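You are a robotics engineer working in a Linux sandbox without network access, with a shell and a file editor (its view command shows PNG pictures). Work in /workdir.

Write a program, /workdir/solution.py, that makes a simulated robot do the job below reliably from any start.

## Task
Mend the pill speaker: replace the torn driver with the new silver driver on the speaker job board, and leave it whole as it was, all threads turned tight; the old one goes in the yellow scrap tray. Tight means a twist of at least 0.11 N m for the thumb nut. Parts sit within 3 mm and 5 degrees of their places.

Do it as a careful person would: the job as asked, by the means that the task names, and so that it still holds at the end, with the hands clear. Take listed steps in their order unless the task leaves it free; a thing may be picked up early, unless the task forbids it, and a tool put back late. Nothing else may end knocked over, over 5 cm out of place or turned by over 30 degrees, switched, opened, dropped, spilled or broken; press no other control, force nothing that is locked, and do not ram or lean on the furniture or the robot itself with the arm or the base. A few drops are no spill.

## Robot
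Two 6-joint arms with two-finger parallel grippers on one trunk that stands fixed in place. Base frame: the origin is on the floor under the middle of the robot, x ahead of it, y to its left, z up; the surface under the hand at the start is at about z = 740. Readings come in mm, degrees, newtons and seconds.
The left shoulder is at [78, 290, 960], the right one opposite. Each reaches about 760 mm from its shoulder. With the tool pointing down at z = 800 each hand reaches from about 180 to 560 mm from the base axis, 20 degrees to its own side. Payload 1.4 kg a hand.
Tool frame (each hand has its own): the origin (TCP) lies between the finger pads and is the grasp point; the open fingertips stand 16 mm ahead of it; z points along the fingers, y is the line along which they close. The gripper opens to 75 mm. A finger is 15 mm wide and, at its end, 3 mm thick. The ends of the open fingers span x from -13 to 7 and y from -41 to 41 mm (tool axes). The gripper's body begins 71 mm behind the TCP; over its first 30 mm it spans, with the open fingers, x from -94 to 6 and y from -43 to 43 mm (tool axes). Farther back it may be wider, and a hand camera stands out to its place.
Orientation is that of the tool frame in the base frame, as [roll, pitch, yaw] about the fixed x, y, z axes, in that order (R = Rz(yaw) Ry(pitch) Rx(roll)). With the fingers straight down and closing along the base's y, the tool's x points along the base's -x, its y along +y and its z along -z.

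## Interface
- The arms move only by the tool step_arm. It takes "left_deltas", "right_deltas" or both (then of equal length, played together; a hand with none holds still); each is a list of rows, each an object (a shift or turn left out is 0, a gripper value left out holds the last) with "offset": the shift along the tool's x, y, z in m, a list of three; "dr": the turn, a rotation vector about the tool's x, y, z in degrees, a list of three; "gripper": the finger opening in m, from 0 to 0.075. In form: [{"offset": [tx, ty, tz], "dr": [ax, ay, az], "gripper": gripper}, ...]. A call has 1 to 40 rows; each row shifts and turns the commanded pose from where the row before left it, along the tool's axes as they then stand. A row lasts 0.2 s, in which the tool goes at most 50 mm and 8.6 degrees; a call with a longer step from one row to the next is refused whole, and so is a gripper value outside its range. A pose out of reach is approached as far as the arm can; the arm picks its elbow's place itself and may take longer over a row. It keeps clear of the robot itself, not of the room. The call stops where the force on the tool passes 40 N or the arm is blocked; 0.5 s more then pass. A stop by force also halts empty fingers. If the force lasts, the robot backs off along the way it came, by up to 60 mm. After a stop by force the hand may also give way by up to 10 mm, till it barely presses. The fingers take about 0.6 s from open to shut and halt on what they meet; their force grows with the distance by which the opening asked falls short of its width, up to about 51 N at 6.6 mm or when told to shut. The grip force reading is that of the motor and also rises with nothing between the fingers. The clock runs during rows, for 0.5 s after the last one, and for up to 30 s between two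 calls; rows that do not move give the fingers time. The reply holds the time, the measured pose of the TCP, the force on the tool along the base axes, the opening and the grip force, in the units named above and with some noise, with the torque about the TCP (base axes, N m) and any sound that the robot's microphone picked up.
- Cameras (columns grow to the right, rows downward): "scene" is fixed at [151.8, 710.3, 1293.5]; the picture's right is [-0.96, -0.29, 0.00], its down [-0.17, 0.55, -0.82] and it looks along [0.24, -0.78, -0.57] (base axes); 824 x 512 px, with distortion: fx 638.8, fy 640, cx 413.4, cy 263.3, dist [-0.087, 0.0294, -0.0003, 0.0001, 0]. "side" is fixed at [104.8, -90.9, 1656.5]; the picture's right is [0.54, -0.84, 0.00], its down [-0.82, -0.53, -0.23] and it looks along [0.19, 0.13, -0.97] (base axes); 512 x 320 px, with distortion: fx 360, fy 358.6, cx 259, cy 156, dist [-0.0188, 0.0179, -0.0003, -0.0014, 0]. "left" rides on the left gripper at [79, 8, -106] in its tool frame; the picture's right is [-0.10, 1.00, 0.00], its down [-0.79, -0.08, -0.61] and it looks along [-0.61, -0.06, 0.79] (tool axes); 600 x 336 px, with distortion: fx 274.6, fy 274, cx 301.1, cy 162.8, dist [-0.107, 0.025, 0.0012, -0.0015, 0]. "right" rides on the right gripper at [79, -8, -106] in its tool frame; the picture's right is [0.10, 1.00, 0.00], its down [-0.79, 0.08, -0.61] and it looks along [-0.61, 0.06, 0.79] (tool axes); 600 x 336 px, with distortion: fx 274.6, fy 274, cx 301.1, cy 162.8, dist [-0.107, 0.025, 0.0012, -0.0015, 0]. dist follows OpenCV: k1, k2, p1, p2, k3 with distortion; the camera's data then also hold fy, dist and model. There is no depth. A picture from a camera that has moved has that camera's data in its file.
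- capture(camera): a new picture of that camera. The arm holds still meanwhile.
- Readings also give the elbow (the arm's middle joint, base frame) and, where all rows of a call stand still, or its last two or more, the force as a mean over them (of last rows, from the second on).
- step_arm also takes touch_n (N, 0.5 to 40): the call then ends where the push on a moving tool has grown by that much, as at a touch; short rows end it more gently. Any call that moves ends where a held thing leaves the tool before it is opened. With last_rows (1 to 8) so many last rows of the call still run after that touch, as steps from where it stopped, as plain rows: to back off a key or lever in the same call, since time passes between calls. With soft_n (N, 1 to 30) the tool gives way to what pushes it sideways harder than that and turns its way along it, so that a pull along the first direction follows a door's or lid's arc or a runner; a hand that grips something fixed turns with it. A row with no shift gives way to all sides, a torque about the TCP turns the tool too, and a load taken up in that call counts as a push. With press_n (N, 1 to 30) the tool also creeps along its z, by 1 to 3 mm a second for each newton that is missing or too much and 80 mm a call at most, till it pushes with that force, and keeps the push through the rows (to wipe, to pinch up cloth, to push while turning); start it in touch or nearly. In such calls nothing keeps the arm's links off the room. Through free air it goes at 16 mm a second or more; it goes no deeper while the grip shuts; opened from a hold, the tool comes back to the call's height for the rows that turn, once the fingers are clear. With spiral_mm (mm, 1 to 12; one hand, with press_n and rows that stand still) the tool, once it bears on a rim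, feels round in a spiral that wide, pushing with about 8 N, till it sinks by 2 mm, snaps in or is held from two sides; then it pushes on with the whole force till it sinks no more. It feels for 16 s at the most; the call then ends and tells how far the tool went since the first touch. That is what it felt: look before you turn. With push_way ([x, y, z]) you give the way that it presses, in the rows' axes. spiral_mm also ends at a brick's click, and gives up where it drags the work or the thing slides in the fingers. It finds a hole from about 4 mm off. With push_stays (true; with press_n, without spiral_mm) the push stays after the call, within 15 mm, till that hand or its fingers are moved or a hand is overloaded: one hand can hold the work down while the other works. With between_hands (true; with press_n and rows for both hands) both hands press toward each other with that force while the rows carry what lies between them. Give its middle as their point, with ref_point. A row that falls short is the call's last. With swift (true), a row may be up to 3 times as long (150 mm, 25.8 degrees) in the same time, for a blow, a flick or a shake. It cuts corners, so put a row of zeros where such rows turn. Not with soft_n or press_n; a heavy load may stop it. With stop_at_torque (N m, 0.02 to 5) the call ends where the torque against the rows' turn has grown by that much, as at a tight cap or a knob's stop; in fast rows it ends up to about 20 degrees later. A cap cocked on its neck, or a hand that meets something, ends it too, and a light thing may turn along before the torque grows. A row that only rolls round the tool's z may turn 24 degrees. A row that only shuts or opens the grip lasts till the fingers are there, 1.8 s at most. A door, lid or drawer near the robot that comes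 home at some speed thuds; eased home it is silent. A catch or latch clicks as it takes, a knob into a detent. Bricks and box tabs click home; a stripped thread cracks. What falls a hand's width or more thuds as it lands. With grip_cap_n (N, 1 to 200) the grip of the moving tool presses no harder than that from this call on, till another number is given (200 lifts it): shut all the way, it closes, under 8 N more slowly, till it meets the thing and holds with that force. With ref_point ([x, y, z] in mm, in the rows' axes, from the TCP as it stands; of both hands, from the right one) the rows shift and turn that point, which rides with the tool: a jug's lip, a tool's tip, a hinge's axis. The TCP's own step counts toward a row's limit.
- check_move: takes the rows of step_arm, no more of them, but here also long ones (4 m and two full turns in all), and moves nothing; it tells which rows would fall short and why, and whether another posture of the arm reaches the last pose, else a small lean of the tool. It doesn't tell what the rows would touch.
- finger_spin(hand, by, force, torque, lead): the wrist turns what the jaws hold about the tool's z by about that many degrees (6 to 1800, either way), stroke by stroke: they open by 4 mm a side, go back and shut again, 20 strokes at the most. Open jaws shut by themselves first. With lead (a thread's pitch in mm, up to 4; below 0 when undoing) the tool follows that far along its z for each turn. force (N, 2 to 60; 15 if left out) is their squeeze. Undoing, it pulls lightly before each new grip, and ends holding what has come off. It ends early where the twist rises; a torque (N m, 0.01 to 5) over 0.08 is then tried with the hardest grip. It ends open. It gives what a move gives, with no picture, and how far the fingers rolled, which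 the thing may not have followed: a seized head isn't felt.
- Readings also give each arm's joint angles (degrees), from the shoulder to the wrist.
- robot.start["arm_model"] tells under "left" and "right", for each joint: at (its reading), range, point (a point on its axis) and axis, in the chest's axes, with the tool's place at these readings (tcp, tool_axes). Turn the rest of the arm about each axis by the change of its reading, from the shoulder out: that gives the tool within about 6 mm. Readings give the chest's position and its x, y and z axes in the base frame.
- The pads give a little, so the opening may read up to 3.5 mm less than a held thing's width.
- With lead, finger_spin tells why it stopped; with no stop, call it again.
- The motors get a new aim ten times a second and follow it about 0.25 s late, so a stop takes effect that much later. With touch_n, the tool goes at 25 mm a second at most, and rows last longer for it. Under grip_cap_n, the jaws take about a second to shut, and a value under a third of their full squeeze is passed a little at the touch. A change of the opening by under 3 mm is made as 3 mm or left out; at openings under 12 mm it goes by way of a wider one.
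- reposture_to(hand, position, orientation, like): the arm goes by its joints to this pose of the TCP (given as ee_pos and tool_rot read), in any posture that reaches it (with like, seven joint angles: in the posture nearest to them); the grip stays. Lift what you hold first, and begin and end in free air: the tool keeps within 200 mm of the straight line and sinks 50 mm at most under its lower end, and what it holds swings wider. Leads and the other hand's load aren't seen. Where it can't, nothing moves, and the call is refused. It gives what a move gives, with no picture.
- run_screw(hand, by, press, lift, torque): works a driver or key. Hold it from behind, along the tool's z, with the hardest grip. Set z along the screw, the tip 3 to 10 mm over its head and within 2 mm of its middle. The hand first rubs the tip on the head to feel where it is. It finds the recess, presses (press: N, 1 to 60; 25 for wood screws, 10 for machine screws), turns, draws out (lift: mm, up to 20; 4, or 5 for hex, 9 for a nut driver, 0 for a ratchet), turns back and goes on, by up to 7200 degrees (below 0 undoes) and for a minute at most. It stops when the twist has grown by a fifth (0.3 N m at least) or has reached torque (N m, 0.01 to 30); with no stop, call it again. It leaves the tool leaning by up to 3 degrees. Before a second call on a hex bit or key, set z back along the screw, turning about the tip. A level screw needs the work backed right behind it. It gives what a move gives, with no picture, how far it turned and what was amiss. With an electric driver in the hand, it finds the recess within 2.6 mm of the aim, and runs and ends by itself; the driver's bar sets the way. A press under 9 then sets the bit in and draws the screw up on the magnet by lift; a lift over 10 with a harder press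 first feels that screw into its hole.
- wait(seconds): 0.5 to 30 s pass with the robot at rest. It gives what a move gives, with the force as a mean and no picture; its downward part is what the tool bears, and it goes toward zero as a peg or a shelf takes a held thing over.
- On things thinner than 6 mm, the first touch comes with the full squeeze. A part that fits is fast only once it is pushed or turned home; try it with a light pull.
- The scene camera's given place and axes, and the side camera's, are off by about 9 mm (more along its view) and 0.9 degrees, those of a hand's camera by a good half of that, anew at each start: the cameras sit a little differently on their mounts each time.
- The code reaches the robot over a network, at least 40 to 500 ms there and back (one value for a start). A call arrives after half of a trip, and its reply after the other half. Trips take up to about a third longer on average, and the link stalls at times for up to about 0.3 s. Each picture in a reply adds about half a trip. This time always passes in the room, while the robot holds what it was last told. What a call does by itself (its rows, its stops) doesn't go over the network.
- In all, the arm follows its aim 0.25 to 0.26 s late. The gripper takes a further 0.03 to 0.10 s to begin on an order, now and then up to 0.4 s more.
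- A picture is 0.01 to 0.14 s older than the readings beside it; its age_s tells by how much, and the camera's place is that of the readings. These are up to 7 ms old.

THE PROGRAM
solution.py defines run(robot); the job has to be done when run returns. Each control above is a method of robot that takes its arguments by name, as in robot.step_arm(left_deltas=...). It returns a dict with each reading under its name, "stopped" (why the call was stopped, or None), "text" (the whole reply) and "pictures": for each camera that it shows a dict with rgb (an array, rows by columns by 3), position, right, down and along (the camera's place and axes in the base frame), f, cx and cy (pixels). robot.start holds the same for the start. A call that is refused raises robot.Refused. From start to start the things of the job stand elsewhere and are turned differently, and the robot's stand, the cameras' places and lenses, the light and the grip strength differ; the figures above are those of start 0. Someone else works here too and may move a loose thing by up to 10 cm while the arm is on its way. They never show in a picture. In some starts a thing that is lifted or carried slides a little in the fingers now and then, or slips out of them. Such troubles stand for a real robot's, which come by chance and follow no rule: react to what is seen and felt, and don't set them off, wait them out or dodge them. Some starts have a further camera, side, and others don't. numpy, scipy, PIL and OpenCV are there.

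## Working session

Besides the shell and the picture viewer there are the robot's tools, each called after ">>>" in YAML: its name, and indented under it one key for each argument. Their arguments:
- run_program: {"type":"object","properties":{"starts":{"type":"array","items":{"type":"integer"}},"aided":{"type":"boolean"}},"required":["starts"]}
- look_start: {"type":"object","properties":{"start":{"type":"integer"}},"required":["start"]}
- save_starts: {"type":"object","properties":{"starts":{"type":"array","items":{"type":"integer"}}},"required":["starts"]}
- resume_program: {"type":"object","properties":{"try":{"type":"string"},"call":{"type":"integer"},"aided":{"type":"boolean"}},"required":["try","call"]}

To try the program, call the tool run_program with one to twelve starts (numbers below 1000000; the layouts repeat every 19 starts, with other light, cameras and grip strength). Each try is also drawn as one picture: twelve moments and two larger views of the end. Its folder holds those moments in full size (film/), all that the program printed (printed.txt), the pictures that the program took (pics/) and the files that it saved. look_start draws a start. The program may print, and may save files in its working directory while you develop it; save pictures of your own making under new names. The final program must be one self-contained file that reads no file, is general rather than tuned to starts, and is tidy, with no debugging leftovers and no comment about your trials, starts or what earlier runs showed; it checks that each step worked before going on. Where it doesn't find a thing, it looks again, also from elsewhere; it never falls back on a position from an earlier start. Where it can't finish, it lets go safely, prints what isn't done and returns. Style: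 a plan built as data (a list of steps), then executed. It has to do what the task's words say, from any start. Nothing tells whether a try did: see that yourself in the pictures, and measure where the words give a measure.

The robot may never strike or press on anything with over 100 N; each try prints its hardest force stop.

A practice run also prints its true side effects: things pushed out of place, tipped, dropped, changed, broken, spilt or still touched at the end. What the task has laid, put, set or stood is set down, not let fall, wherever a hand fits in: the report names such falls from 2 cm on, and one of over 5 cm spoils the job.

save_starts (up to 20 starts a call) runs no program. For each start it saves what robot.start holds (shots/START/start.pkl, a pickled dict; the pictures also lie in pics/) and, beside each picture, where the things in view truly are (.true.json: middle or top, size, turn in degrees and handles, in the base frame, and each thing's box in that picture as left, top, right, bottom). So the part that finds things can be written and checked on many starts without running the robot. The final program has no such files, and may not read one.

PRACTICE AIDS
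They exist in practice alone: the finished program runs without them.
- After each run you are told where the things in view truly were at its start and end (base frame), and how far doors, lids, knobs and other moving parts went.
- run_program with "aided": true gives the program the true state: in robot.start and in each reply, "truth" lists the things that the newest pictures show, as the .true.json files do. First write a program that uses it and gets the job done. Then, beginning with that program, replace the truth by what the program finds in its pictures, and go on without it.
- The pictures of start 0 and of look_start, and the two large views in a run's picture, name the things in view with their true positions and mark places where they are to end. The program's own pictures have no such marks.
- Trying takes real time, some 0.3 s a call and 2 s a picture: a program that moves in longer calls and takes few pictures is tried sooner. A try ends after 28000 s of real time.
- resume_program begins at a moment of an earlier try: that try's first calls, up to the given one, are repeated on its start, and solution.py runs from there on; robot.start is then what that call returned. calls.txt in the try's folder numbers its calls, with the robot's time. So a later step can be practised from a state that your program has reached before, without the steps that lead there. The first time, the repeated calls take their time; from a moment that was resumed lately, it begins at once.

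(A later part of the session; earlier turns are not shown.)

```bash
cd /workdir && wc -l src/*.py && cat src/60_skills.py
```

```text
   130 src/10_geom.py
   195 src/20_view.py
   127 src/25_fit.py
    40 src/27_map.py
   256 src/30_arm.py
   104 src/40_parts.py
   136 src/50_bench.py
   329 src/52_eyes.py
   190 src/55_plan.py
   399 src/60_skills.py
   158 src/70_job.py
   177 src/dev.py
  2241 total


# ---------------------------------------------------------------- handling

SWEEP = np.cumsum([0, 8, 16] + [22] * 8 + [16, 10, 5, 2.0])
SWEEP = SWEEP / SWEEP[-1]
HALF_STROKE, PITCH, THREAD = 108, 0.8, 5.0
TIGHT = 0.2     # N m


class Hands(Planner):
    """Taking, setting down and fitting parts."""

    def pick(self, part, way):
        """Look at a part, grip it and lift it free."""
        arm, housed, (across, opening) = way.arm, self.housed(part), way.jaws or (part.across, part.opening)
        for _ in range(3):
            before = self.where(part)
            self.travel(arm, raised(before @ way.grasp, part.hover), grip=opening)
            self.see(arm.look(), self.speaker if part.seated else part)
            if norm(gap(before, self.where(part))[:2]) < 6:
                break
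        pose = self.where(part)
        goal, on_board = pose @ way.grasp, part.tips <= 0 and not housed
        drop = part.hover - 14 if part.size[2] > 30 else 18
        arm.approach(raised(goal, drop), 1.5, drop)
        if not (part.seated or self.sees(arm.look(), part) and norm(gap(pose, part.pose)[:2]) < 6):
            raise Trouble(f"the {part.name} isn't between the fingers")
        arm.onward(arm.pose[2, 3] - goal[2, 3] + 6 * on_board, 5)
        if norm(gap(goal, arm.pose)[:3]) > 3.5:
            arm.move(raised(goal, -4 * on_board), speed=3, free=False)
        if arm.pose[2, 3] - goal[2, 3] > 5:
            raise Trouble(f"the fingers meet something beside the {part.name}")
        self.close_on(arm, part, across)
        part.held = inv(arm.pose) @ pose
        part.held[1, 3] -= placed(part.held, [0, 0, part.tips + 8])[1]
        if part.round and on_board and tilt_of(-goal) < 5:
            part.held[2, 3] = 16
        arm.part, part.seated, part.sag = part, False, 0.0
        self.see_held(arm, fresh=True)
        arm.load[2] = part.weight
        arm.move(raised(arm.pose, part.entry + 12 if housed else 8 if part is self.speaker else 16), speed=4, free=False)

    @staticmethod
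    def close_on(arm, part, across):
        arm.grip(0, part.force)
        if not -3.5 < arm.width - across < 2:
            raise Trouble(f"the fingers missed the {part.name}")

    def let_go(self, arm, part):
        """Ease the push, open and rise."""
        arm.load[:] = 0
        arm.part = part.held = None
        arm.send(arm.pushing(arm.joints, 0 * UP) + [{"gripper": min(75, arm.width + 11) / 1000}], rest=0)
        tool = arm.pose
        arm.move(raised(tool, part.size[2] - part.tips + 12), speed=8, rest=0)
        arm.move(raised(tool, part.hover + 3), grip=part.opening)

    def settle(self, part):
        """The part needs no spot kept for it any more."""
        part.spot, self.pending = None, [other for other in self.pending if other is not part]

    def put(self, arm, spot, host=None):
        """Set the held part down at a pose, on the board or in a host."""
        part = arm.part
        self.travel(arm, raised(spot @ inv(part.held), 10 if part is self.speaker else 22 + part.sag))
        view, shown = self.see_held(arm)
        if host is not None:
            before = host.pose
            self.see(view, host)
            spot = levelled(host.pose @ inv(before) @ spot, spot[2, 3])
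        goal = spot @ inv(part.held)
        if part.sag:    # in a light grip, it levels itself as it comes down
            arm.grip(0, 15)
        arm.move(raised(goal, 8), speed=6, free=not part.sag)
        arm.load[2] = -1.5
        arm.move(raised(goal, -2), speed=3, free=False)
        if arm.pose[2, 3] - goal[2, 3] > (8 if shown else 18):
            self.clutter.append((spot, np.array(part.size[:2]) / 2, self.where(part)[2, 3]))
            raise Trouble(f"something lies under the {part.name}")
        part.pose = levelled(self.where(part), spot[2, 3])
        self.settle(part)
        self.let_go(arm, part)
        if not self.sees(arm.look(), part):
            self.visit(arm, part)

    def set_aside(self, arm):
        """Set the held part down where it can be taken up again."""
        part = arm.part
        taker = {"held": Way(EASY, arm, inv(part.held), None)}
        givers = part is not self.speaker and self.givers(part) or taker
        way = (self.resting_place(part, taker, givers) or self.resting_place(part, taker, givers, False)
               or self.resting_place(part, taker, taker, False))
        if way is None:
            raise Trouble(f"there is no room for the {part.name}")
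        self.put(arm, way.pose)

    def fetch(self, part):
        """Take a part so that it can go where it belongs, changing hand or grasp on the board if need be."""
        for _ in range(3):
            takers, givers = self.takers(part) if tilt_of(self.where(part)) < 8 else {}, self.givers(part)
            way = self.direct(takers, givers)
            relay = self.resting_place(part, takers, givers) if way is None or way.ease < 6 else None
            if way is not None and (relay is None or relay.ease < way.ease + 4):
                self.pick(part, way)
                return way
            relay = relay or self.last_resort(part, givers)
            if relay is None:
                break
            self.pick(part, relay)
            self.set_aside(relay.arm)
        raise Trouble(f"no hand can bring the {part.name} to its place")

    def carry_speaker(self, place):
        (way,), ease = self.carries(place[None])
        if ease[0] < -10:
            raise Trouble("no hand can move the speaker")
        self.pick(self.speaker, way)
        self.put(way.arm, place)

    @staticmethod
    def wiggle(arm, goal, radius):
        """Push the held part down lightly while it circles over a goal; returns whether it sank.

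        The ends of a long part also swing to and fro."""
        angles = np.linspace(0, 4 * np.pi if arm.part.long else 2 * np.pi, 1 if not radius else 25 if arm.part.long else 13)
        swings = np.degrees(radius / STUD_X) * np.sin(1.5 * angles) * arm.part.long
        height = arm.pose[2, 3]
        circle = at(radius * np.cos(angles), radius * np.sin(angles), height - goal[2, 3]) @ goal @ at(yaw=swings)
        arm.load[2] = arm.part.weight - 3
        arm.move(*circle, speed=3, free=False)
        return arm.pose[2, 3] < height - 1.5

    def aside(self, arm, hover, target):
        """A pose near one over a target from which the camera sees past the held part, and that is well in reach."""
        if abs(wrapped(heading_of(hover) - yaw_of(self.speaker.pose), 180)) < 45 and not arm.part.round:
            poses = hover @ at(-10, [62, -62], -10)
        else:
            pivot, ahead = pose_of(target, hover[:3, :3]), hover @ at(-16 - arm.part.size[1] / 2, 0, -10)
            poses = np.array([nudged(pivot, np.r_[0, 0, 0, -lean * hover[:3, 1]]) @ inv(pivot) @ ahead for lean in (0, 5, 10)])
        return poses[arm.solve(poses)[1].clip(None, 35).argmax()]

    def insert(self, arm, seat, entry):
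        """Lower the held part onto a pose in the housing; it is free of the housing entry mm higher."""
        part, clear = arm.part, max(entry + 8, STUD_TOP + 12 - seat[2, 3])

        def goal():
            return self.speaker.pose @ seat @ inv(part.held)

        def height():
            return arm.pose[2, 3] - goal()[2, 3]

        for _ in range(4):
            self.travel(arm, self.aside(arm, raised(goal(), clear), (self.speaker.pose @ seat)[:3, 3]))
            view, shown = self.see_held(arm)
            if not shown:
                raise Trouble(f"the {part.name} has moved in the fingers")
            self.see(view, self.speaker)
            arm.move(raised(goal(), clear + 5), speed=15)
            arm.approach(raised(goal(), entry + 4), 0.5, entry + 4)
            planned = goal()
            self.see_held(arm)
            if norm(gap(planned, goal())[:2]) > 2:
                arm.approach(raised(goal(), entry + 4), 0.5, entry + 4)
            arm.onward(height() + 3)
            while height() > part.slack and any(self.wiggle(arm, goal(), radius) for radius in (0, 1.2, 2.2, 3.2)):
                pass
            if height() < part.slack:
                return
            arm.load[2] = part.weight
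            arm.move(raised(arm.pose, 15), speed=5, free=False)
        raise Trouble(f"the {part.name} doesn't go into its place")

    def fit(self, part):
        """Fetch a part, put it into its seat and see that it sits there."""
        way = self.fetch(part)
        arm, seat = way.arm, part.seat @ at(yaw=90 * round(yaw_of(inv(self.speaker.pose @ part.seat) @ way.pose) / 90))
        self.insert(arm, seat, part.entry)
        goal = self.speaker.pose @ seat @ inv(part.held)
        if part.long and part is not self.grille:   # its holes have to come over the drivers' rims
            for radius in (0, 0.8, 1.4, 2, 1.2):
                self.wiggle(arm, goal, radius)
        arm.load[2] = part.weight - 5
        arm.move(goal, speed=3, free=False)
        part.pose = self.where(part)
        if part is self.grille:
            arm.part, part.held, part.seated = None, None, True
            self.press(arm)
            return self.let_go(arm, part)
        self.let_go(arm, part)
        found = self.match(arm.look(), part, self.speaker.pose @ seat, (3, 3, 2, 2, 2, 3))
        if found is not None:
            part.pose = found
        if found is None or not self.sits(part):
            raise Trouble(f"the {part.name} doesn't sit right")

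    # -- the grille

    @staticmethod
    def press(arm):
        joints = arm.joints
        for force in (12, 22, 31, 15, 2):
            arm.send(arm.pushing(joints, -force * UP))

    def stance(self, holder, frame):
        """The poses of the holding and the pulling hand, and the share of outward pull, that keep the arms apart."""
        puller = holder.other
        for hold, pull in STANCES:
            joints = {holder: holder.solve(frame @ hold)[0], puller: puller.solve(frame @ at(-3) @ pull)[0]}
            for share in (0.04, 0.16, 0.28):
                way = UP + (share - 0.03) * frame[:3, 0]
                if all(self.keep_clear(joints, {holder: 0 * UP, puller: force * way}) for force in (32, 23, 14, 2)):
                    return hold, pull, share
        return *STANCES[-1], 0.4

    def draw_apart(self, holder, outward):
        """Push down with one hand and draw up with the other, harder and harder, till the grille comes."""
        puller = holder.other
        joints, start = {arm: arm.joints for arm in self.arms}, puller.pose
        for pull in range(8, 33, 3):
            heard = self.push_both(joints, {holder: -min(pull + 8, 33) * UP - pull * outward, puller: pull * (UP + outward)})
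            jump = puller.pose[2, 3] - start[2, 3]
            if "pop" in heard or jump > 5 + 0.3 * pull:
                eased = {**joints, puller: puller.joints if jump > 15 else puller.solve(raised(start, 15))[0]}
                if "snap" not in self.push_both(eased, {holder: -3 * UP, puller: 3 * UP}):
                    return holder.grip(75)
        self.push_both(joints, {arm: 0 * UP for arm in self.arms})
        raise Trouble("the grille doesn't come off")

    def pull_grille(self):
        """One hand keeps the housing down while the other draws the grille off; returns that arm."""
        grille, (_, holder, _) = self.grille, self.pull()
        puller = holder.other
        self.visit(self.worker, self.speaker)
        frame = levelled(self.pull()[2], BOARD)
        self.park(self.worker)
        hold, pull, share = self.stance(holder, frame)
        for arm, over, pose in ((holder, HOLD_OUT @ hold, frame @ hold), (puller, PULL_OUT @ pull, frame @ pull)):
            self.cross(arm, frame @ over, grip=75)
            arm.approach(frame @ raised(over, -8), 2, 30)
            arm.move(pose, speed=10, free=False)
            if norm(gap(pose, arm.pose)[:3]) > 7:
                raise Trouble("the fingers meet something beside the speaker")
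        for arm in (holder, puller):
            self.close_on(arm, grille, grille.across)
        before = puller.pose
        self.draw_apart(holder, share * frame[:3, 0])
        # The grille's far end is kept down by the other hand, so it turns in the fingers as far as these spring up.
        jump = max(0, puller.pose[2, 3] - before[2, 3])
        holder.move(frame @ HOLD_OUT @ hold, speed=12, free=False)
        self.park(holder)
        if puller.unsure:
            puller.reset()
        puller.load[2] = grille.weight
        for height in (20 + jump, 50 + 1.4 * jump):
            puller.move(raised(before, height), speed=6, free=False)
            if puller.pose[2, 3] < before[2, 3] + height - 11:
                puller.move(before, speed=4, free=False)
                raise Trouble("the housing comes up with the grille")
        grille.held, grille.seated, grille.sag = inv(before) @ self.where(grille), False, 1.4 * jump + 1
        puller.part = grille
        return puller

    def press_home(self):
        """See how high the ends of the grille stand, and press on it till it is down."""
        arm, speaker = self.worker, self.speaker
        for _ in range(5):
            self.visit(arm, speaker)
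            ends = placed(speaker.pose, [[100, 0, 0], [-100, 0, 0]])[:, 2] - BOARD
            if ends.max() < 2:
                return
            spot = placed(speaker.pose, [np.clip(15 * (ends[0] - ends[1]), -60, 60), 0, 76])
            goal = hand_at(*spot, arm.bearing(spot))
            self.travel(arm, raised(goal, 25), grip=0)
            arm.move(raised(goal, -3), speed=5, free=False)
            self.press(arm)
            arm.move(raised(goal, 30), speed=8)
        raise Trouble("the grille doesn't go home")

    # -- nuts

    def nut_centre(self, nut):
        return placed(self.where(nut), [0, 0, 18 + np.clip(nut.rise, 0, THREAD)])

    def stroke(self, arm, nut, swing, grip, step=None, **options):
        """Set the grip, then turn the hand about a nut till it is so far off the arm's bearing, swiftly or by steps."""
        centre = self.nut_centre(nut)
        facing = arm.bearing(centre)
        first = wrapped(heading_of(arm.pose) - facing)
        shares = np.linspace(0, 1, int(abs(swing - first) / step) + 2) if step else SWEEP
        if grip < nut.across:
            nut.rise += PITCH * (swing - first) / 360
            end = np.r_[nut.home - nut.walk, self.nut_centre(nut)[2]]
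        else:
            end = centre + nut.landing
        poses = hand_at(*(centre + np.outer(shares, end - centre)).T, facing + first + (swing - first) * shares)
        if arm.solve(poses)[1].min() < -12:
            self.place = None
            raise Trouble(f"the {nut.name} is out of reach")
        rows, arm.unsure = [{"gripper": grip / 1000}] + arm.rows(arm.lead(poses)[1:], swift=not step), True
        return arm.send(rows, rest=0, **(options if step else {"swift": True}))

    def see_nut(self, arm, nut):
        """See a nut on its stud; the speaker is taken to have moved with it."""
        guess = raised(self.where(nut), np.clip(nut.rise, 0, THREAD))
        pose = self.match(arm.look(), nut, guess, (3, 3, 0.01, 0, 0, 0))
        if pose is None:
            raise Trouble(f"the {nut.name} isn't on its stud")
        self.speaker.pose = at(*(pose - guess)[:2, 3]) @ self.speaker.pose

    def over_nut(self, arm, nut, swing):
        """Put the open fingers round a nut on its stud."""
        facing = arm.bearing(self.nut_centre(nut))
        self.travel(arm, hand_at(*self.nut_centre(nut) + [0, 0, 45], facing), grip=36)
        self.see(arm.look(), self.speaker)
        arm.move(hand_at(*self.nut_centre(nut) + [0, 0, 27], facing + swing))
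        self.see_nut(arm, nut)
        goal = hand_at(*self.nut_centre(nut), facing + swing)
        nut.begin(goal)
        arm.move(raised(goal, 12), goal, speed=8)

    def swing_back(self, arm, nut, swing):
        """Open, turn back and see the nut again; learn from it how to land on the nut and leave it in its place."""
        self.stroke(arm, nut, swing, 36)
        self.see_nut(arm, nut)
        centre = self.nut_centre(nut)
        nut.landing = np.clip(nut.landing - 0.6 * (arm.pose[:3, 3] - centre), -6, 6)
        nut.walk = np.clip(nut.walk + 0.4 * (centre[:2] - nut.home), -7, 7)

    def comes_off(self, arm, nut):
        """Lift the gripped nut, and see whether the plate stays behind."""
        here, speaker = arm.pose, self.speaker
        held = inv(here) @ at(*here[:2, 3], self.nut_centre(nut)[2] - 18)
        self.see(arm.look(), speaker)
        for lift in (26, 34):
            arm.move(raised(here, lift), speed=5, free=False)
            view = arm.look()
            view.hide(placed(view.tool @ held, nut.hull()), 4)
            pose = self.match(view, speaker, speaker.pose)
            if arm.pose[2, 3] > here[2, 3] + 16:
                if pose is None or norm(gap(speaker.pose, pose)[:3]) > 5 or arm.width < nut.across - 2.5:
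                    break
                nut.held, nut.seated, arm.part = held, False, nut
                self.see_held(arm, fresh=True)
                return True
        arm.move(here, speed=4, free=False)
        return False

    def unscrew(self, nut):
        """Turn a nut off its stud; returns the arm that holds it."""
        arm = self.worker
        self.over_nut(arm, nut, -HALF_STROKE)
        for _ in range(18):
            self.stroke(arm, nut, HALF_STROKE, 17)
            if nut.rise > THREAD and self.comes_off(arm, nut):
                return arm
            self.swing_back(arm, nut, -HALF_STROKE)
        raise Trouble(f"the {nut.name} doesn't come off")

    def start_nut(self, nut):
        """Fetch a nut, set it on its stud and turn it onto the thread under a light push."""
        arm = self.fetch(nut).arm
        heading = arm.bearing((self.speaker.pose @ nut.seat)[:3, 3]) + HALF_STROKE - 8
        self.insert(arm, nut.seat @ at(z=THREAD, yaw=heading - heading_of(self.speaker.pose @ inv(nut.held))), THREAD)
        arm.load[2], arm.part = -2, None
        nut.held, nut.seated, nut.rise = None, True, THREAD
        nut.begin(self.where(nut))
        self.stroke(arm, nut, -HALF_STROKE, 17, 7)
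        arm.load[2] = 0

    def screw(self, nut):
        """Turn a nut down its stud till it is tight."""
        arm, idle = self.worker, [0.1]
        if nut.seated:
            self.over_nut(arm, nut, HALF_STROKE)
        else:
            self.start_nut(nut)
            self.swing_back(arm, nut, HALF_STROKE)
        for _ in range(20):
            if nut.rise > 0.95:
                self.stroke(arm, nut, -HALF_STROKE, 17)
                idle.append(arm.twist)
            else:
                arm.grip(0, 40)
                if self.stroke(arm, nut, 32 - HALF_STROKE, 0, 5, stop_at_torque=0.1) and self.tighten(arm, np.median(idle)):
                    self.let_go(arm, nut)
                    return self.see_nut(arm, nut)
            self.swing_back(arm, nut, HALF_STROKE)
        raise Trouble(f"the {nut.name} doesn't get tight")

    @staticmethod
    def tighten(arm, idle):
        """Turn on in small steps till the twist is there."""
        for _ in range(8):
            start = arm.pose
            arm.send(arm.rows(arm.lead([start @ at(yaw=turn) for turn in (0, 2, 4)])[1:]))
            if arm.twist - idle > TIGHT:
                return True
        return False
```

```bash
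cd /workdir && cat src/30_arm.py
```

```text
# ---------------------------------------------------------------- arms

FRICTION = np.array([0.22, 1.25, 0.78, 0.58, 0.65, 0.6])    # degrees a joint trails its aim, as a rule
DROOP = np.array([0, -0.22, -0.17, 0, 0, 0])                # degrees its aim leads it either way
STIFFNESS = np.radians([80, 80, 80, 10, 10, 10])            # N m per degree
POSTURE = np.array([0, 30, 75, 72, 90, 0.0])
STILL, UP = {"offset": [0, 0, 0]}, np.array([0, 0, 1.0])
WRIST = np.array([-44, 0, -190.0])                          # in the tool frame
PLAY = np.array([0.17, 0.04, 0.02, 0.03, 0.06, 0.03])       # degrees a link trails its motor


def tool_reading(reply, side):
    return pose_of(reply[side + "_ee_pos"],
                   Rotation.from_euler("xyz", reply[side + "_tool_rot"], degrees=True).as_matrix())


def camera_reading(picture):
    axes = np.array([picture["right"], picture["down"], picture["along"]]).T
    return pose_of(picture["position"], Rotation.from_matrix(axes).as_matrix())


class Arm:
    """One arm: its readings, its calibration, and moves that allow for its soft joints."""

    def __init__(self, robot, side):
        start = robot.start
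        self.robot, self.side, self.sign = robot, side, 1 if side == "left" else -1
        self.chain = Chain(start["arm_model"][side], pose_of(start["chest position"], np.array(start["chest axes"]).T))
        self.set_errors(np.zeros((3, 6)))
        self.mount = self.given_mount = inv(tool_reading(start, side)) @ camera_reading(start["pictures"][side])
        self.load, self.droop, self.friction = np.zeros(3), DROOP, FRICTION
        self.other = self.part = None
        self.unsure = self.learned = self.parked = False
        self.note(start)
        self.aim = self.joints

    def note(self, reply):
        joints = np.array(reply[self.side + "_joint angles"])[Chain.USED]
        self.joints = self.chain.inverse(tool_reading(reply, self.side), joints)[0]
        if reply.get("stopped"):
            self.aim, self.unsure = self.joints, True
        self.width = reply[self.side + "_width"]
        self.twist = reply[self.side + "_moment"][2]

    def call(self, control, **arguments):
        reply = control(**arguments)
        self.note(reply)
        self.other.note(reply)
        return reply

    # -- where the links truly are

    def set_errors(self, errors):
        """Rows, each in units of its likely size: the joints' offsets, their sag, the tool's shift and the base's tilt."""
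        self.errors = errors
        middle = at(400, 0, 800)
        self.base = middle @ nudged(np.eye(4), errors[2] * [0, 0, 0, 0.7, 0.7, 0.7]) @ inv(middle)

    def leverage(self, joints):
        """Per joint: how much more the wrist's weight bears on it than usual, and its turn per mm of the tool."""
        pose, slope = self.chain.forward(joints)
        back = np.swapaxes(slope, -1, -2)
        lever = pose[..., None, :3, :3] @ np.array([-44, 0, -110.0])
        weight = np.degrees(back[..., 2]) + np.cross(back[..., 3:], lever)[..., 2]
        return weight / 100 + [0, 4, 2.6, 0, 0, 0], np.linalg.solve(back @ slope + 1e-4 * np.eye(6), back[..., :3])

    def links(self, joints, leverage=None):
        """The links' true angles at some readings. The shift fades as the arm stretches."""
        strain, turns = self.leverage(joints) if leverage is None else leverage
        shift = turns @ (self.errors[2, :3] * 20)
        shift /= np.maximum(1, norm(shift, axis=-1, keepdims=True) / 12)
        return joints + self.errors[0] * [0.6, 0.7, 0.7, 3, 1.5, 3] + self.errors[1] * strain * 0.3 + shift

    def trail(self):
        return PLAY * np.clip((self.aim - self.joints) / 0.3, -1, 1)

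    @property
    def pose(self):
        return self.base @ self.chain.forward(self.links(self.joints) - self.trail())[0]

    def solve(self, poses, start=None):
        """Joint readings at which the tool truly stands at the poses, and the degrees left to the limits."""
        if start is None:
            start = np.broadcast_to(POSTURE, poses.shape[:-2] + (6,)).copy()
            bearing = self.bearing(poses @ np.r_[WRIST, 1])
            start[..., 0] = bearing * self.chain.axes[0, 2]
            start[..., 5] = wrapped(bearing - heading_of(poses)) * self.chain.axes[0, 2]
        links, miss = self.chain.inverse(inv(self.base) @ poses, start)
        joints = links
        for _ in range(2 if len(poses) > 200 else 5):
            joints = joints + links - self.links(joints)
        room = np.minimum(joints - self.chain.low, self.chain.high - joints)
        room[..., 2] -= 15
        return joints, np.where(miss < 0.5, room.min(-1), -90)

    # -- moving

    def balance(self, joints, force):
        """The aim at which the tool, at these joints, gives a force (N), and how far friction lets the aim be off it."""
        strain = self.leverage(joints)[0] * [0, 1, 0, 0, 0, 0]
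        bend = np.degrees(np.divide(force, 1000) @ self.chain.forward(joints)[1][..., :3, :]) / STIFFNESS
        return joints + self.droop + 0.09 * strain + bend, np.maximum(0.1, self.friction - 0.37 * strain)

    def rows(self, aims, grip=None, swift=False):
        """Rows for step_arm that take the aim through these joint values."""
        rows, poses = [], self.chain.forward(np.vstack([self.aim, aims]))[0]
        for before, after in zip(poses, poses[1:]):
            whole = gap(before, after)
            parts = int(max(norm(whole[:3]) / 48, norm(whole[3:]) / 8.3) / (3 if swift else 1)) + 1
            for part in range(parts):
                axes = nudged(before, whole * part / parts)[:3, :3]
                rows.append({"offset": (whole[:3] @ axes / parts / 1000).tolist(),
                             "dr": (whole[3:] @ axes / parts).tolist()})
        if grip is not None:
            rows[0]["gripper"] = grip / 1000
        self.aim, self.parked = aims[-1], False
        return rows

    def lead(self, poses):
        """Aims that take the tool through the poses, ahead of its friction and its load."""
        joints, room = self.solve(np.array(poses))
        if room[0] < -60:
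            joints[0], room[0] = self.joints, 0
        met = np.nonzero(room > -60)[0]
        joints = np.array([np.interp(np.arange(len(poses)), met, column[met]) for column in joints.T]).T
        astray = (self.base @ self.chain.forward(self.links(joints))[0] - poses)[:, :3, 3]
        if room[-1] < -5 or astray[:, 2].min() < -15 or norm(astray, axis=1).max() > 80:
            raise Trouble(f"the {self.side} arm can't reach {poses[-1][:3, 3].round()}")
        middle, friction = self.balance(self.joints, np.zeros(3))
        way, ways, reached = np.clip((self.aim - middle) / friction, -1, 1), [], joints[0]
        for target in joints[1:]:
            moves = abs(target - reached) > 0.04
            way, reached = np.where(moves, np.sign(target - reached), way), np.where(moves, target, reached)
            ways.append(way)
        self.way = np.where(abs(joints[-1] - joints[max(-3, -len(joints))]) > 0.4, way, 0)
        middle, friction = self.balance(joints, self.load)
        return np.clip(middle + np.array(ways[:1] + ways) * (friction + PLAY), self.chain.low + 0.5, self.chain.high - 0.5)

    def bearing(self, point):
        way = np.asarray(point)[..., :2] - self.chain.points[0, :2]
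        return np.degrees(np.arctan2(way[..., 1], way[..., 0]))

    def line(self, start, end, speed):
        """Poses after start up to end, so many mm apart, turning the way that the wrist can."""
        first, last = (self.bearing(pose[:3, 3]) + wrapped(heading_of(pose) - self.bearing(pose[:3, 3]))
                       for pose in (start, end))
        rest = gap(start, nudged(end, np.r_[0, 0, 0, 0, 0, first - last]))
        count = int(max(norm(rest[:3]) / speed, (norm(rest[3:]) + abs(last - first)) / min(7, speed / 3))) + 1
        return [nudged(nudged(start, rest * share), np.r_[0, 0, 0, 0, 0, (last - first) * share])
                for share in np.arange(1, count + 1) / count]

    def path(self, goals, speed):
        poses = [self.pose]
        for goal in goals:
            poses += self.line(poses[-1], goal, speed)
        return self.lead(poses)

    def send(self, rows, rest=1, **options):
        rows = rows + [STILL] * rest
        for first in range(0, len(rows), 40):
            reply = self.call(self.robot.step_arm, **{self.side + "_deltas": rows[first:first + 40]}, **options)
            if reply["stopped"]:
                if "stop_at_torque" in options and "torque" in reply["stopped"]:
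                    return True
                raise Trouble(f"the {self.side} arm {reply['stopped'].split(';')[0]}")
        if abs(self.aim - self.joints)[[0, 5]].max() > 12:
            self.aim, self.unsure = self.joints, True
            raise Trouble(f"the {self.side} arm fell short of its rows")
        return False

    def reset(self):
        """Tell the arm to stand where it is, so that its aim is known again."""
        pose, joints = self.chain.forward(self.joints)[0], self.joints
        try:
            self.call(self.robot.reposture_to, hand=self.side, position=pose[:3, 3].tolist(),
                      orientation=Rotation.from_matrix(pose[:3, :3]).as_euler("xyz", degrees=True).tolist(),
                      like=np.insert(joints, 2, 0).tolist())
            self.aim, self.unsure = joints, False
        except self.robot.Refused:
            self.send(self.pushing(joints, self.load))

    def move(self, *goals, speed=35, grip=None, rest=1, free=True):
        """Go through the goals; in free air, learn from the end how far the joints trail."""
        self.send(self.rows(self.path(goals, speed), grip), rest)
        if free and rest and self.followed(goals[-1]):
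            middle, friction = self.balance(self.joints, self.load)
            surprise = 0.1 * np.clip(self.aim - middle - self.way * friction, -0.5, 0.5)
            self.droop, self.friction = self.droop + surprise * abs(self.way), self.friction + surprise * self.way

    def followed(self, goal, again=True):
        """Whether the joints are near their aim. If not, and the goal is close, it is tried once more."""
        middle, friction = self.balance(self.joints, self.load)
        if (abs(self.aim - middle) - friction).max() < 2:
            return True
        self.reset()
        if not again or norm(gap(goal, self.pose)[:3]) > 25:
            raise Blocked(f"the {self.side} arm is held back")
        self.send(self.rows(self.path([goal], 8)))
        self.followed(goal, again=False)
        return False

    def approach(self, goal, tolerance, drop):
        """Come onto a pose with every joint running as it will for a drop from there, and trim till the pose is met."""
        target, below = self.solve(np.array([goal, raised(goal, -drop)]))[0]
        way = np.where(below - target < -0.2, -1, 1)
        run = way * np.maximum(abs(below - target) * 12 / drop, [0.6, 0.6, 0.6, 1, 1, 1])
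        middle, friction = self.balance(target, self.load)
        ahead, trim = way * (friction + PLAY), 0
        for attempt in range(6):
            back = middle - run - ahead
            self.send(self.rows(np.array([(self.aim + back) / 2, back, back]
                                         + [middle + ahead + trim - run * share for share in (0.75, 0.5, 0.25, 0)])))
            if not self.followed(goal):
                continue
            miss = gap(goal, self.pose)
            if max(norm(miss[:2]), abs(miss[2]) / 3, 1.5 * norm(miss[3:])) < tolerance * (1 + attempt / 8):
                break
            trim = np.clip(trim + (1 if attempt == 0 else 0.6) * (target - self.joints + self.trail()), -1, 1)

    def onward(self, drop, speed=3):
        """Go on straight down, keeping each joint's lead."""
        start = self.pose
        joints = self.solve(np.array([start] + self.line(start, raised(start, -drop), speed)))[0]
        self.send(self.rows(self.aim + joints[1:] - joints[0]))

    def rise(self, height):
        """Go up; at the end of the arm's reach, toward the shoulder too."""
        pose = self.pose
        inward = (self.chain.points[0] - pose[:3, 3])[:2]
        goals = at(*np.outer(inward / norm(inward), [0, 10, 25, 50]), height) @ pose
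        self.move(goals[(self.solve(goals)[1] > 0).argmax()], speed=8, free=False)

    def pushing(self, joints, force):
        """Rows that make the tool, held at these joints, push with a force."""
        return self.rows(self.aim + np.outer([0.25, 0.5, 0.75, 1], self.balance(joints, force)[0] - self.aim))

    def grip(self, width, force=200):
        self.send([{"gripper": width / 1000}], rest=0, grip_cap_n=force)

    # -- looking

    def look(self):
        """A picture of the hand's camera, with the gripper masked out."""
        picture = self.robot.capture(camera=self.side)["pictures"][self.side]
        self.joints = self.chain.inverse(camera_reading(picture) @ inv(self.given_mount), self.joints)[0]
        tool = self.pose
        view = View(picture, tool @ self.mount)
        view.tool, view.joints, view.trail, view.arm = tool, self.joints, self.trail(), self.side
        outline = np.vstack([FINGER, [[5, 0, -50], [5, 30, -62], [-55, 25, -62]]]) + [0, self.width / 2, 0]
        for side in (1, -1):
            view.hide(placed(tool, outline[:7] * [1, side, 1]))
            view.hide(placed(tool, outline[[0, 1, 6, 7, 8, 9, 10]] * [1, side, 1]))
        view.free[258:, 100:500] = 0
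        return view
```

```bash
cd /workdir && cat src/70_job.py src/dev.py
```

```text
# ---------------------------------------------------------------- the job

class Job(Hands):
    """The steps. Each goes on from whatever state it finds, so that it can be tried again."""

    def learn_cameras(self):
        for arm in self.arms:
            if arm.mount is arm.given_mount:
                self.learn_camera(arm)
                self.park(arm)

    def get_ready(self):
        """Have the speaker at a good place, and both arms calibrated."""
        if self.origin is None:
            self.origin = self.speaker.pose
        if self.place is None or effort(self.place, self.speaker.pose[None])[0] > 0.45:
            place = self.choose_place()
            if effort(place, self.speaker.pose[None])[0] > 0.05:
                self.carry_speaker(place)
            self.place = self.speaker.pose
        first, second = sorted(self.arms, key=lambda arm: not arm.learned)
        if not second.learned:
            self.learn_arms((first, VIEWPOINTS[:5]), (second, VIEWPOINTS), (first, VIEWPOINTS[4:]))
            self.place = self.speaker.pose
            self.survey()
        if self.reallot() < -10:
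            self.place = None
            raise Trouble("there is no room for the parts")

    def take_out(self, part):
        if part.seated or self.housed(part):
            self.get_ready()
            if part.seated and part is self.grille:
                arm = self.pull_grille()
            elif part.seated and part.round:
                arm = self.unscrew(part)
            else:
                way = self.resting_place(part, self.takers(part), self.givers(part))
                if way is None:
                    raise Trouble(f"there is no room for the {part.name}")
                self.pick(part, way)
                arm = way.arm
            self.set_aside(arm)

    def in_tray(self, part):
        return not part.seated and (abs(placed(inv(self.tray.pose), part.pose[:3, 3])[:2]) < [34, 27]).all()

    def scrap(self, part):
        if not self.in_tray(part):
            if part.seated:
                self.get_ready()
            way = self.fetch(part)
            self.put(way.arm, way.pose, self.tray)
        if not self.in_tray(part):
            raise Trouble(f"the {part.name} isn't in the tray")

    def put_in(self, part):
        self.get_ready()
        if part.round:
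            self.screw(part)
        elif not part.seated:
            if not self.sits(part):
                self.fit(part)
            part.seated = True
            self.settle(part)
        if part is self.grille:
            self.press_home()

    def put_back(self):
        """Stand the speaker where it was found, or as near to that as there is room."""
        places, room = self.spots(self.speaker, self.blocks(self.speaker))
        places = np.vstack([self.origin[None], places[effort(self.origin, places) < 1.5]])
        free = self.room(placed_all(places, self.speaker.spine()[0]), self.blocks(self.speaker)) > 32
        costs = effort(self.origin, places) + 9 * ~(free & (self.carries(places)[1] > -10))
        if effort(self.origin, self.speaker.pose[None])[0] > costs.min() + 0.3:
            self.carry_speaker(places[costs.argmin()])

    def stand_clear(self):
        for arm in self.arms:
            self.park(arm)

    def free_hands(self):
        """Set down what the hands still hold, and take them off the work."""
        for arm in self.arms:
            part = arm.part
            arm.load[:] = 0
            arm.reset()
            if part is not None:
                arm.grip(0, part.force)
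                if arm.width < part.across - 6:
                    part.pose, part.held, arm.part = self.where(part), None, None
                else:
                    arm.load[2] = part.weight
            elif not arm.parked:
                arm.grip(min(75, arm.width + 14))
        for arm in self.arms:
            if arm.pose[2, 3] < GRILLE_TOP + 25:
                arm.rise(25 if arm.part else GRILLE_TOP + 30 - arm.pose[2, 3])
        for arm in self.arms:
            if arm.part is not None:
                self.set_aside(arm)

    def regroup(self):
        """After a trouble: free the hands, and see anew where everything is."""
        self.free_hands()
        if self.origin is not None:
            for part in self.loose():
                if part is not self.tray:
                    self.search(part)
            self.survey()

    def attempt(self, action, *arguments, tries=6):
        for count in range(tries):
            try:
                if count:
                    self.regroup()
                action(self, *arguments)
                return True
            except (Trouble, self.robot.Refused, ValueError, cv2.error) as trouble:
                print(f"    trouble: {trouble}")
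        return False


PLAN = [
    ("find where the cameras sit on the hands", Job.learn_cameras),
    ("find the speaker", Job.find_speaker),
    ("find the board, the tray and the new driver", Job.survey),
    ("bring the speaker within reach of both arms", Job.get_ready),
    ("pull the grille off", Job.take_out, "grille"),
    ("unscrew the first thumb nut", Job.take_out, "first nut"),
    ("unscrew the second thumb nut", Job.take_out, "second nut"),
    ("take the clamp plate out", Job.take_out, "plate"),
    ("take the gasket out", Job.take_out, "gasket"),
    ("see which driver is torn", Job.tell_drivers_apart),
    ("put the torn driver into the scrap tray", Job.scrap, "torn driver"),
    ("put the new driver in", Job.put_in, "new driver"),
    ("put the gasket back", Job.put_in, "gasket"),
    ("put the clamp plate back", Job.put_in, "plate"),
    ("screw the second thumb nut tight", Job.put_in, "second nut"),
    ("screw the first thumb nut tight", Job.put_in, "first nut"),
    ("press the grille on", Job.put_in, "grille"),
    ("stand the speaker where it was", Job.put_back),
    ("take the hands clear", Job.stand_clear),
]


def run(robot):
    job = Job(robot)
    for index, (words, action, *names) in enumerate(PLAN):
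        print(words)
        if not job.attempt(action, *[job.parts[name] for name in names]):
            job.attempt(Job.free_hands, tries=1)
            job.attempt(Job.stand_clear, tries=1)
            print("not done: " + "; ".join(step[0] for step in PLAN[index:]))
            return
    print("the speaker is mended")


# ---------------------------------------------------------------- development only
import pickle, io, zlib, traceback, sys, time as _time, builtins
np.set_printoptions(precision=1, suppress=True, linewidth=200)
LOGF = None
def log(*a):
    global LOGF
    if LOGF is None: LOGF = open('log.txt', 'w')
    builtins.print(*a, file=LOGF, flush=True)
class Proxy:
    def __init__(s, robot, calls=0):
        s.r, s.start, s.Refused, s.calls, s.log, s.truth, s.time, s.last = robot, robot.start, robot.Refused, calls, [], {}, 0, robot.start
        s.keep(robot.start)
    def keep(s, rep):
        s.time = rep.get('time', s.time)
        if 'left_ee_pos' in rep: s.last = rep
        if rep.get('truth') is not None: s.truth = rep['truth']
    def __getattr__(s, name):
        if name.startswith('__') or name == 'r': raise AttributeError(name)
        f = getattr(s.r, name)
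        def call(**kw):
            s.calls += 1
            rep = f(**kw); s.keep(rep)
            if name not in ('capture', 'check_move') and (rep.get('stopped') or extra(rep)): log('   !', s.calls, name, rep.get('stopped'), extra(rep))
            return rep
        return call
def extra(rep): return [l for l in rep['text'].split('\n') if l and not l.startswith(('right_', 'chest', 'left_', 'time', 'stops so')) and 'joints allow' not in l]
VIEWS, MOVES, FITS = [], [], []
_look = Arm.look
def look(self):
    v = _look(self); v.call = self.robot.calls; v.truth = self.robot.truth; v.width = self.width
    d = {k: x for k, x in v.__dict__.items() if k not in ('log', 'rgb', 'free')}
    d['png'] = cv2.imencode('.png', v.rgb)[1]; d['bits'] = np.packbits(v.free)
    VIEWS.append(d); return v
Arm.look = look
def tru(robot, name, near=None):
    c = [t for t in robot.truth if name in t['name']]
    if near is not None: c.sort(key=lambda t: norm(np.array(t['centre'][:2]) - near[:2]))
    return c[0] if c else None
def short(t): return '%s %s %s %s' % (t['name'].split()[-1] if 'driver' != t['name'].split()[-1] else t['name'][:4], [round(x, 1) for x in t['centre']], round(t['yaw'], 1), t.get('tilt'))
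def tr(robot, *only):
    log('    T:', '; '.join(short(t) for t in robot.truth if any(o in t['name'] for o in only)))
def dump(o, name):
    class Q(pickle.Pickler):
        def persistent_id(s, x):
            if isinstance(x, Proxy): return 'robot'
            if isinstance(x, type) and globals().get(x.__name__) is x and x.__name__ not in ('Rotation', 'cKDTree'): return 'class ' + x.__name__
    with open(name, 'wb') as f: Q(f).dump(o)
def load(name, robot=None):
    class U(pickle.Unpickler):
        def persistent_load(s, i): return robot if i == 'robot' else globals()[i[6:]]
    return U(open(name, 'rb')).load()
def views(run):
    out = []
    for d in load('/workdir/runs/%s/views.pkl' % run):
        v = View.__new__(View); v.__dict__ = d
        if 'png' in d: v.rgb = cv2.imdecode(d['png'], 1); v.free = np.unpackbits(d['bits'])[:336 * 600].reshape(336, 600)
        out.append(v)
    return out
View.__getattr__ = lambda s, n: s.__dict__.setdefault('log', np.log(s.rgb.astype(np.float32) + 30)) if n == 'log' else object.__getattribute__(s, n)
def drawn(v, pose, solids, im=None, k=3, colour=(255, 0, 255)):
    if im is None: im = cv2.resize(v.rgb, None, fx=k, fy=k, interpolation=cv2.INTER_CUBIC)
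    for s in solids:
        px = outline(v, pose, s)[1]
        for p, ok in zip(px, v.shows(px)):
            if ok: cv2.circle(im, tuple(np.round((p + .5) * k - .5).astype(int).tolist()), 1 if k > 1.9 else 0, colour, -1)
    return im
def crop(im, v, point, half=60, k=3):
    c = (v.pixels(point) * k).astype(int); h = half * k
    return np.pad(im, ((2 * h, 2 * h), (2 * h, 2 * h), (0, 0)))[max(c[1] + h, 0):max(c[1] + h, 0) + 2 * h, max(c[0] + h, 0):max(c[0] + h, 0) + 2 * h]
_send = Arm.send
def send(self, rows, rest=1, **o):
    q0 = self.joints
    try: return _send(self, rows, rest, **o)
    finally:
        r = self.robot.last
        MOVES.append(dict(arm=self.side, call=self.robot.calls, t=self.robot.time, q0=q0, q=self.joints, aim=self.aim, way=getattr(self, 'way', None), n=len(rows), rest=rest, o=o, F=r[self.side + '_contact_force'], M=r[self.side + '_moment'], w=self.width, f=r[self.side + '_finger_force'], stop=r.get('stopped'), pose=self.pose, friction=self.friction, droop=self.droop,
                          who='/'.join(f.name for f in traceback.extract_stack()[-6:-1] if f.name not in ('attempt', 'run', 'traced', 'move'))))
Arm.send = send
_fit_shape, LAST = fit_shape, [None, 0]
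def fit_shape(*a, **k):
    LAST[:] = _fit_shape(*a, **k); return tuple(LAST)
_match = Eyes.match
def match(self, view, part, guess, *a, **k):
    LAST[:] = None, 0
    pose = _match(self, view, part, guess, *a, **k)
    if isinstance(self.robot, Proxy):
        holes = self.shows_holes(part); got = pose if holes else LAST[0]
        FITS.append(dict(call=view.call, name=part.name, guess=guess, pose=got, edges=[Edge(slab(230, 58, 29, part.size[2]))] if holes else self.edges(part), agree=LAST[1], free=np.packbits(view.free), a=a, k=k))
        log('      c%d %s %s%s %s' % (view.call, view.arm[0], part.name, ' (held)' if part.held is not None else '', 'NONE' if pose is None else ''), *([] if got is None else [got[:3, 3], '%.1f' % yaw_of(got), 'd', gap(guess, got), 'ag %.2f' % LAST[1]]))
    return pose
Eyes.match = match
def trace(cls, *names):
    for name in names:
        def wrap(f, name=name):
            def traced(self, *a, **k):
                if not isinstance(self.robot, Proxy): return f(self, *a, **k)
                t0 = _time.process_time()
                what = [x.name if isinstance(x, Part) else x.side if isinstance(x, Arm) else '%s ease %.0f' % (x.arm.side, x.ease) if isinstance(x, Way) else '%s %.0f' % (x[:3, 3], yaw_of(x)) for x in a if isinstance(x, (Part, Arm, Way)) or isinstance(x, np.ndarray) and x.shape == (4, 4)]
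                log('  %s c%d t%.0f' % (name, self.robot.calls, self.robot.time), *what)
                r = f(self, *a, **k)
                if name in ('search', 'reallot'): log('    ->', r, 'cpu %.1f' % (_time.process_time() - t0), *([a[0].pose[:3, 3], '%.0f' % yaw_of(a[0].pose)] if a else []))
                if name == 'choose_place': log('    ->', r[:2, 3], '%.0f' % yaw_of(r), 'worker', self.worker.side, 'holder', self.holder and self.holder.side, 'cpu %.1f' % (_time.process_time() - t0))
                if name in ('put', 'fit', 'screw', 'press_home', 'unscrew'): tr(self.robot, 'nut', 'driver', 'plate', 'housing', 'grille')
                return r
            return traced
        setattr(cls, name, wrap(getattr(cls, name)))
trace(Hands, 'pick', 'put', 'insert', 'fit', 'pull_grille', 'press_home', 'unscrew', 'screw', 'start_nut', 'comes_off', 'choose_place', 'search', 'survey', 'reallot', 'learn_arms')
trace(Job, 'regroup')
_wiggle = Hands.wiggle
def wiggle(arm, middle, radius):
    z = arm.pose[2, 3]; r = _wiggle(arm, middle, radius); log('      c%d wiggle %.1f dz %.1f h %.1f' % (arm.robot.calls, radius, arm.pose[2, 3] - z, arm.pose[2, 3] - middle[2, 3])); return r
Hands.wiggle = staticmethod(wiggle)
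_reset = Arm.reset
def reset(self):
    if not self.unsure: log('      c%d reset %s lag' % (self.robot.calls, self.side), self.aim - self.balance(self.joints, self.load)[0])
    _reset(self)
Arm.reset = reset
_calibrate = Eyes.calibrate
def calibrate(self):
    r = _calibrate(self)
    if isinstance(self.robot, Proxy): log('      c%d cal %s n%d worst %.1f' % (self.robot.calls, self.sightings[-1][0][0], len(self.sightings), r), self.stands[-1])
    return r
Eyes.calibrate = calibrate
def finish(): dump(VIEWS, 'views.pkl'); dump(MOVES, 'moves.pkl'); dump(FITS, 'fits.pkl')
def mark(b, name):
    dump(b, name + '.pkl'); log('==== %s call %d t %.0f cpu %.0f' % (name, b.robot.calls, b.robot.time, _time.process_time()))
_init = Trouble.__init__
def trouble_init(self, *a):
    _init(self, *a)
    if LOGF: log('   TROUBLE', *a, ' @', '/'.join('%s:%d' % (f.name, f.lineno) for f in traceback.extract_stack()[-9:-1] if f.name not in ('attempt', 'run', 'traced', 'steps')))
Trouble.__init__ = trouble_init
def steps(job, first=0, last=99, tries=3):
    try:
        for index, (words, action, *names) in list(enumerate(PLAN))[first:last]:
            mark(job, 's%02d' % index); log('#', words)
            if not job.attempt(action, *[job.parts[n] for n in names], tries=tries):
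                print('FAILED at', index, words, 'call', job.robot.calls)
                return False
            finish()
        print('DONE call', job.robot.calls, 't', job.robot.time)
    except Exception:
        log(traceback.format_exc()); print(traceback.format_exc()[-400:])
    finally:
        mark(job, 'end'); finish()
def wake_any(robot, pattern, pkl):
    import glob, re
    found = []
    for f in glob.glob('/workdir/runs/%s/log.txt' % pattern):
        m = re.search(r'==== %s call (\d+) t (\d+)' % pkl, open(f).read())
        if m:
            run = f.split('/')[-2]; b = load('/workdir/runs/%s/%s.pkl' % (run, pkl), None)
            d = abs(float(m[2]) - robot.start.get('time', float(m[2])))
            for side, p in robot.start['pictures'].items():
                if side in ('left', 'right'):
                    a = getattr(b, side); d += norm((a.chain.forward(a.joints)[0] @ a.given_mount)[:3, 3] - p['position'])
            found.append((d, run, int(m[1])))
    d, run, call = min(found); print('woke', run, call, round(d, 1))
    return wake(robot, run, pkl, call)
def wake(robot, run, pkl, call):
    robot = Proxy(robot, call); b = load('/workdir/runs/%s/%s.pkl' % (run, pkl), robot)
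    if not hasattr(b, 'surroundings'): b.surroundings, b.clutter = b.clutter[:3], b.clutter[3:]
    for k, q in make_parts().items(): b.parts[k].edges = q.edges; b.parts[k].__dict__.setdefault('sag', 0.0)
    if 'left_ee_pos' in robot.start:
        for a in b.arms: a.note(robot.start)
    return b
_push_both = Bench.push_both
def push_both(self, joints, forces):
    try: return _push_both(self, joints, forces)
    finally:
        if isinstance(self.robot, Proxy): log('      c%d push' % self.robot.calls, *['%s F%s at %s w%.1f' % (a.side[0], f, gap(a.base @ a.chain.forward(a.links(joints[a]))[0], a.pose), a.width) for a, f in forces.items()])
Bench.push_both = push_both
_stance = Hands.stance
def stance(self, holder, frame):
    r = _stance(self, holder, frame); log('      stance', r[0][0, 3], r[2]); return r
Hands.stance = stance
```

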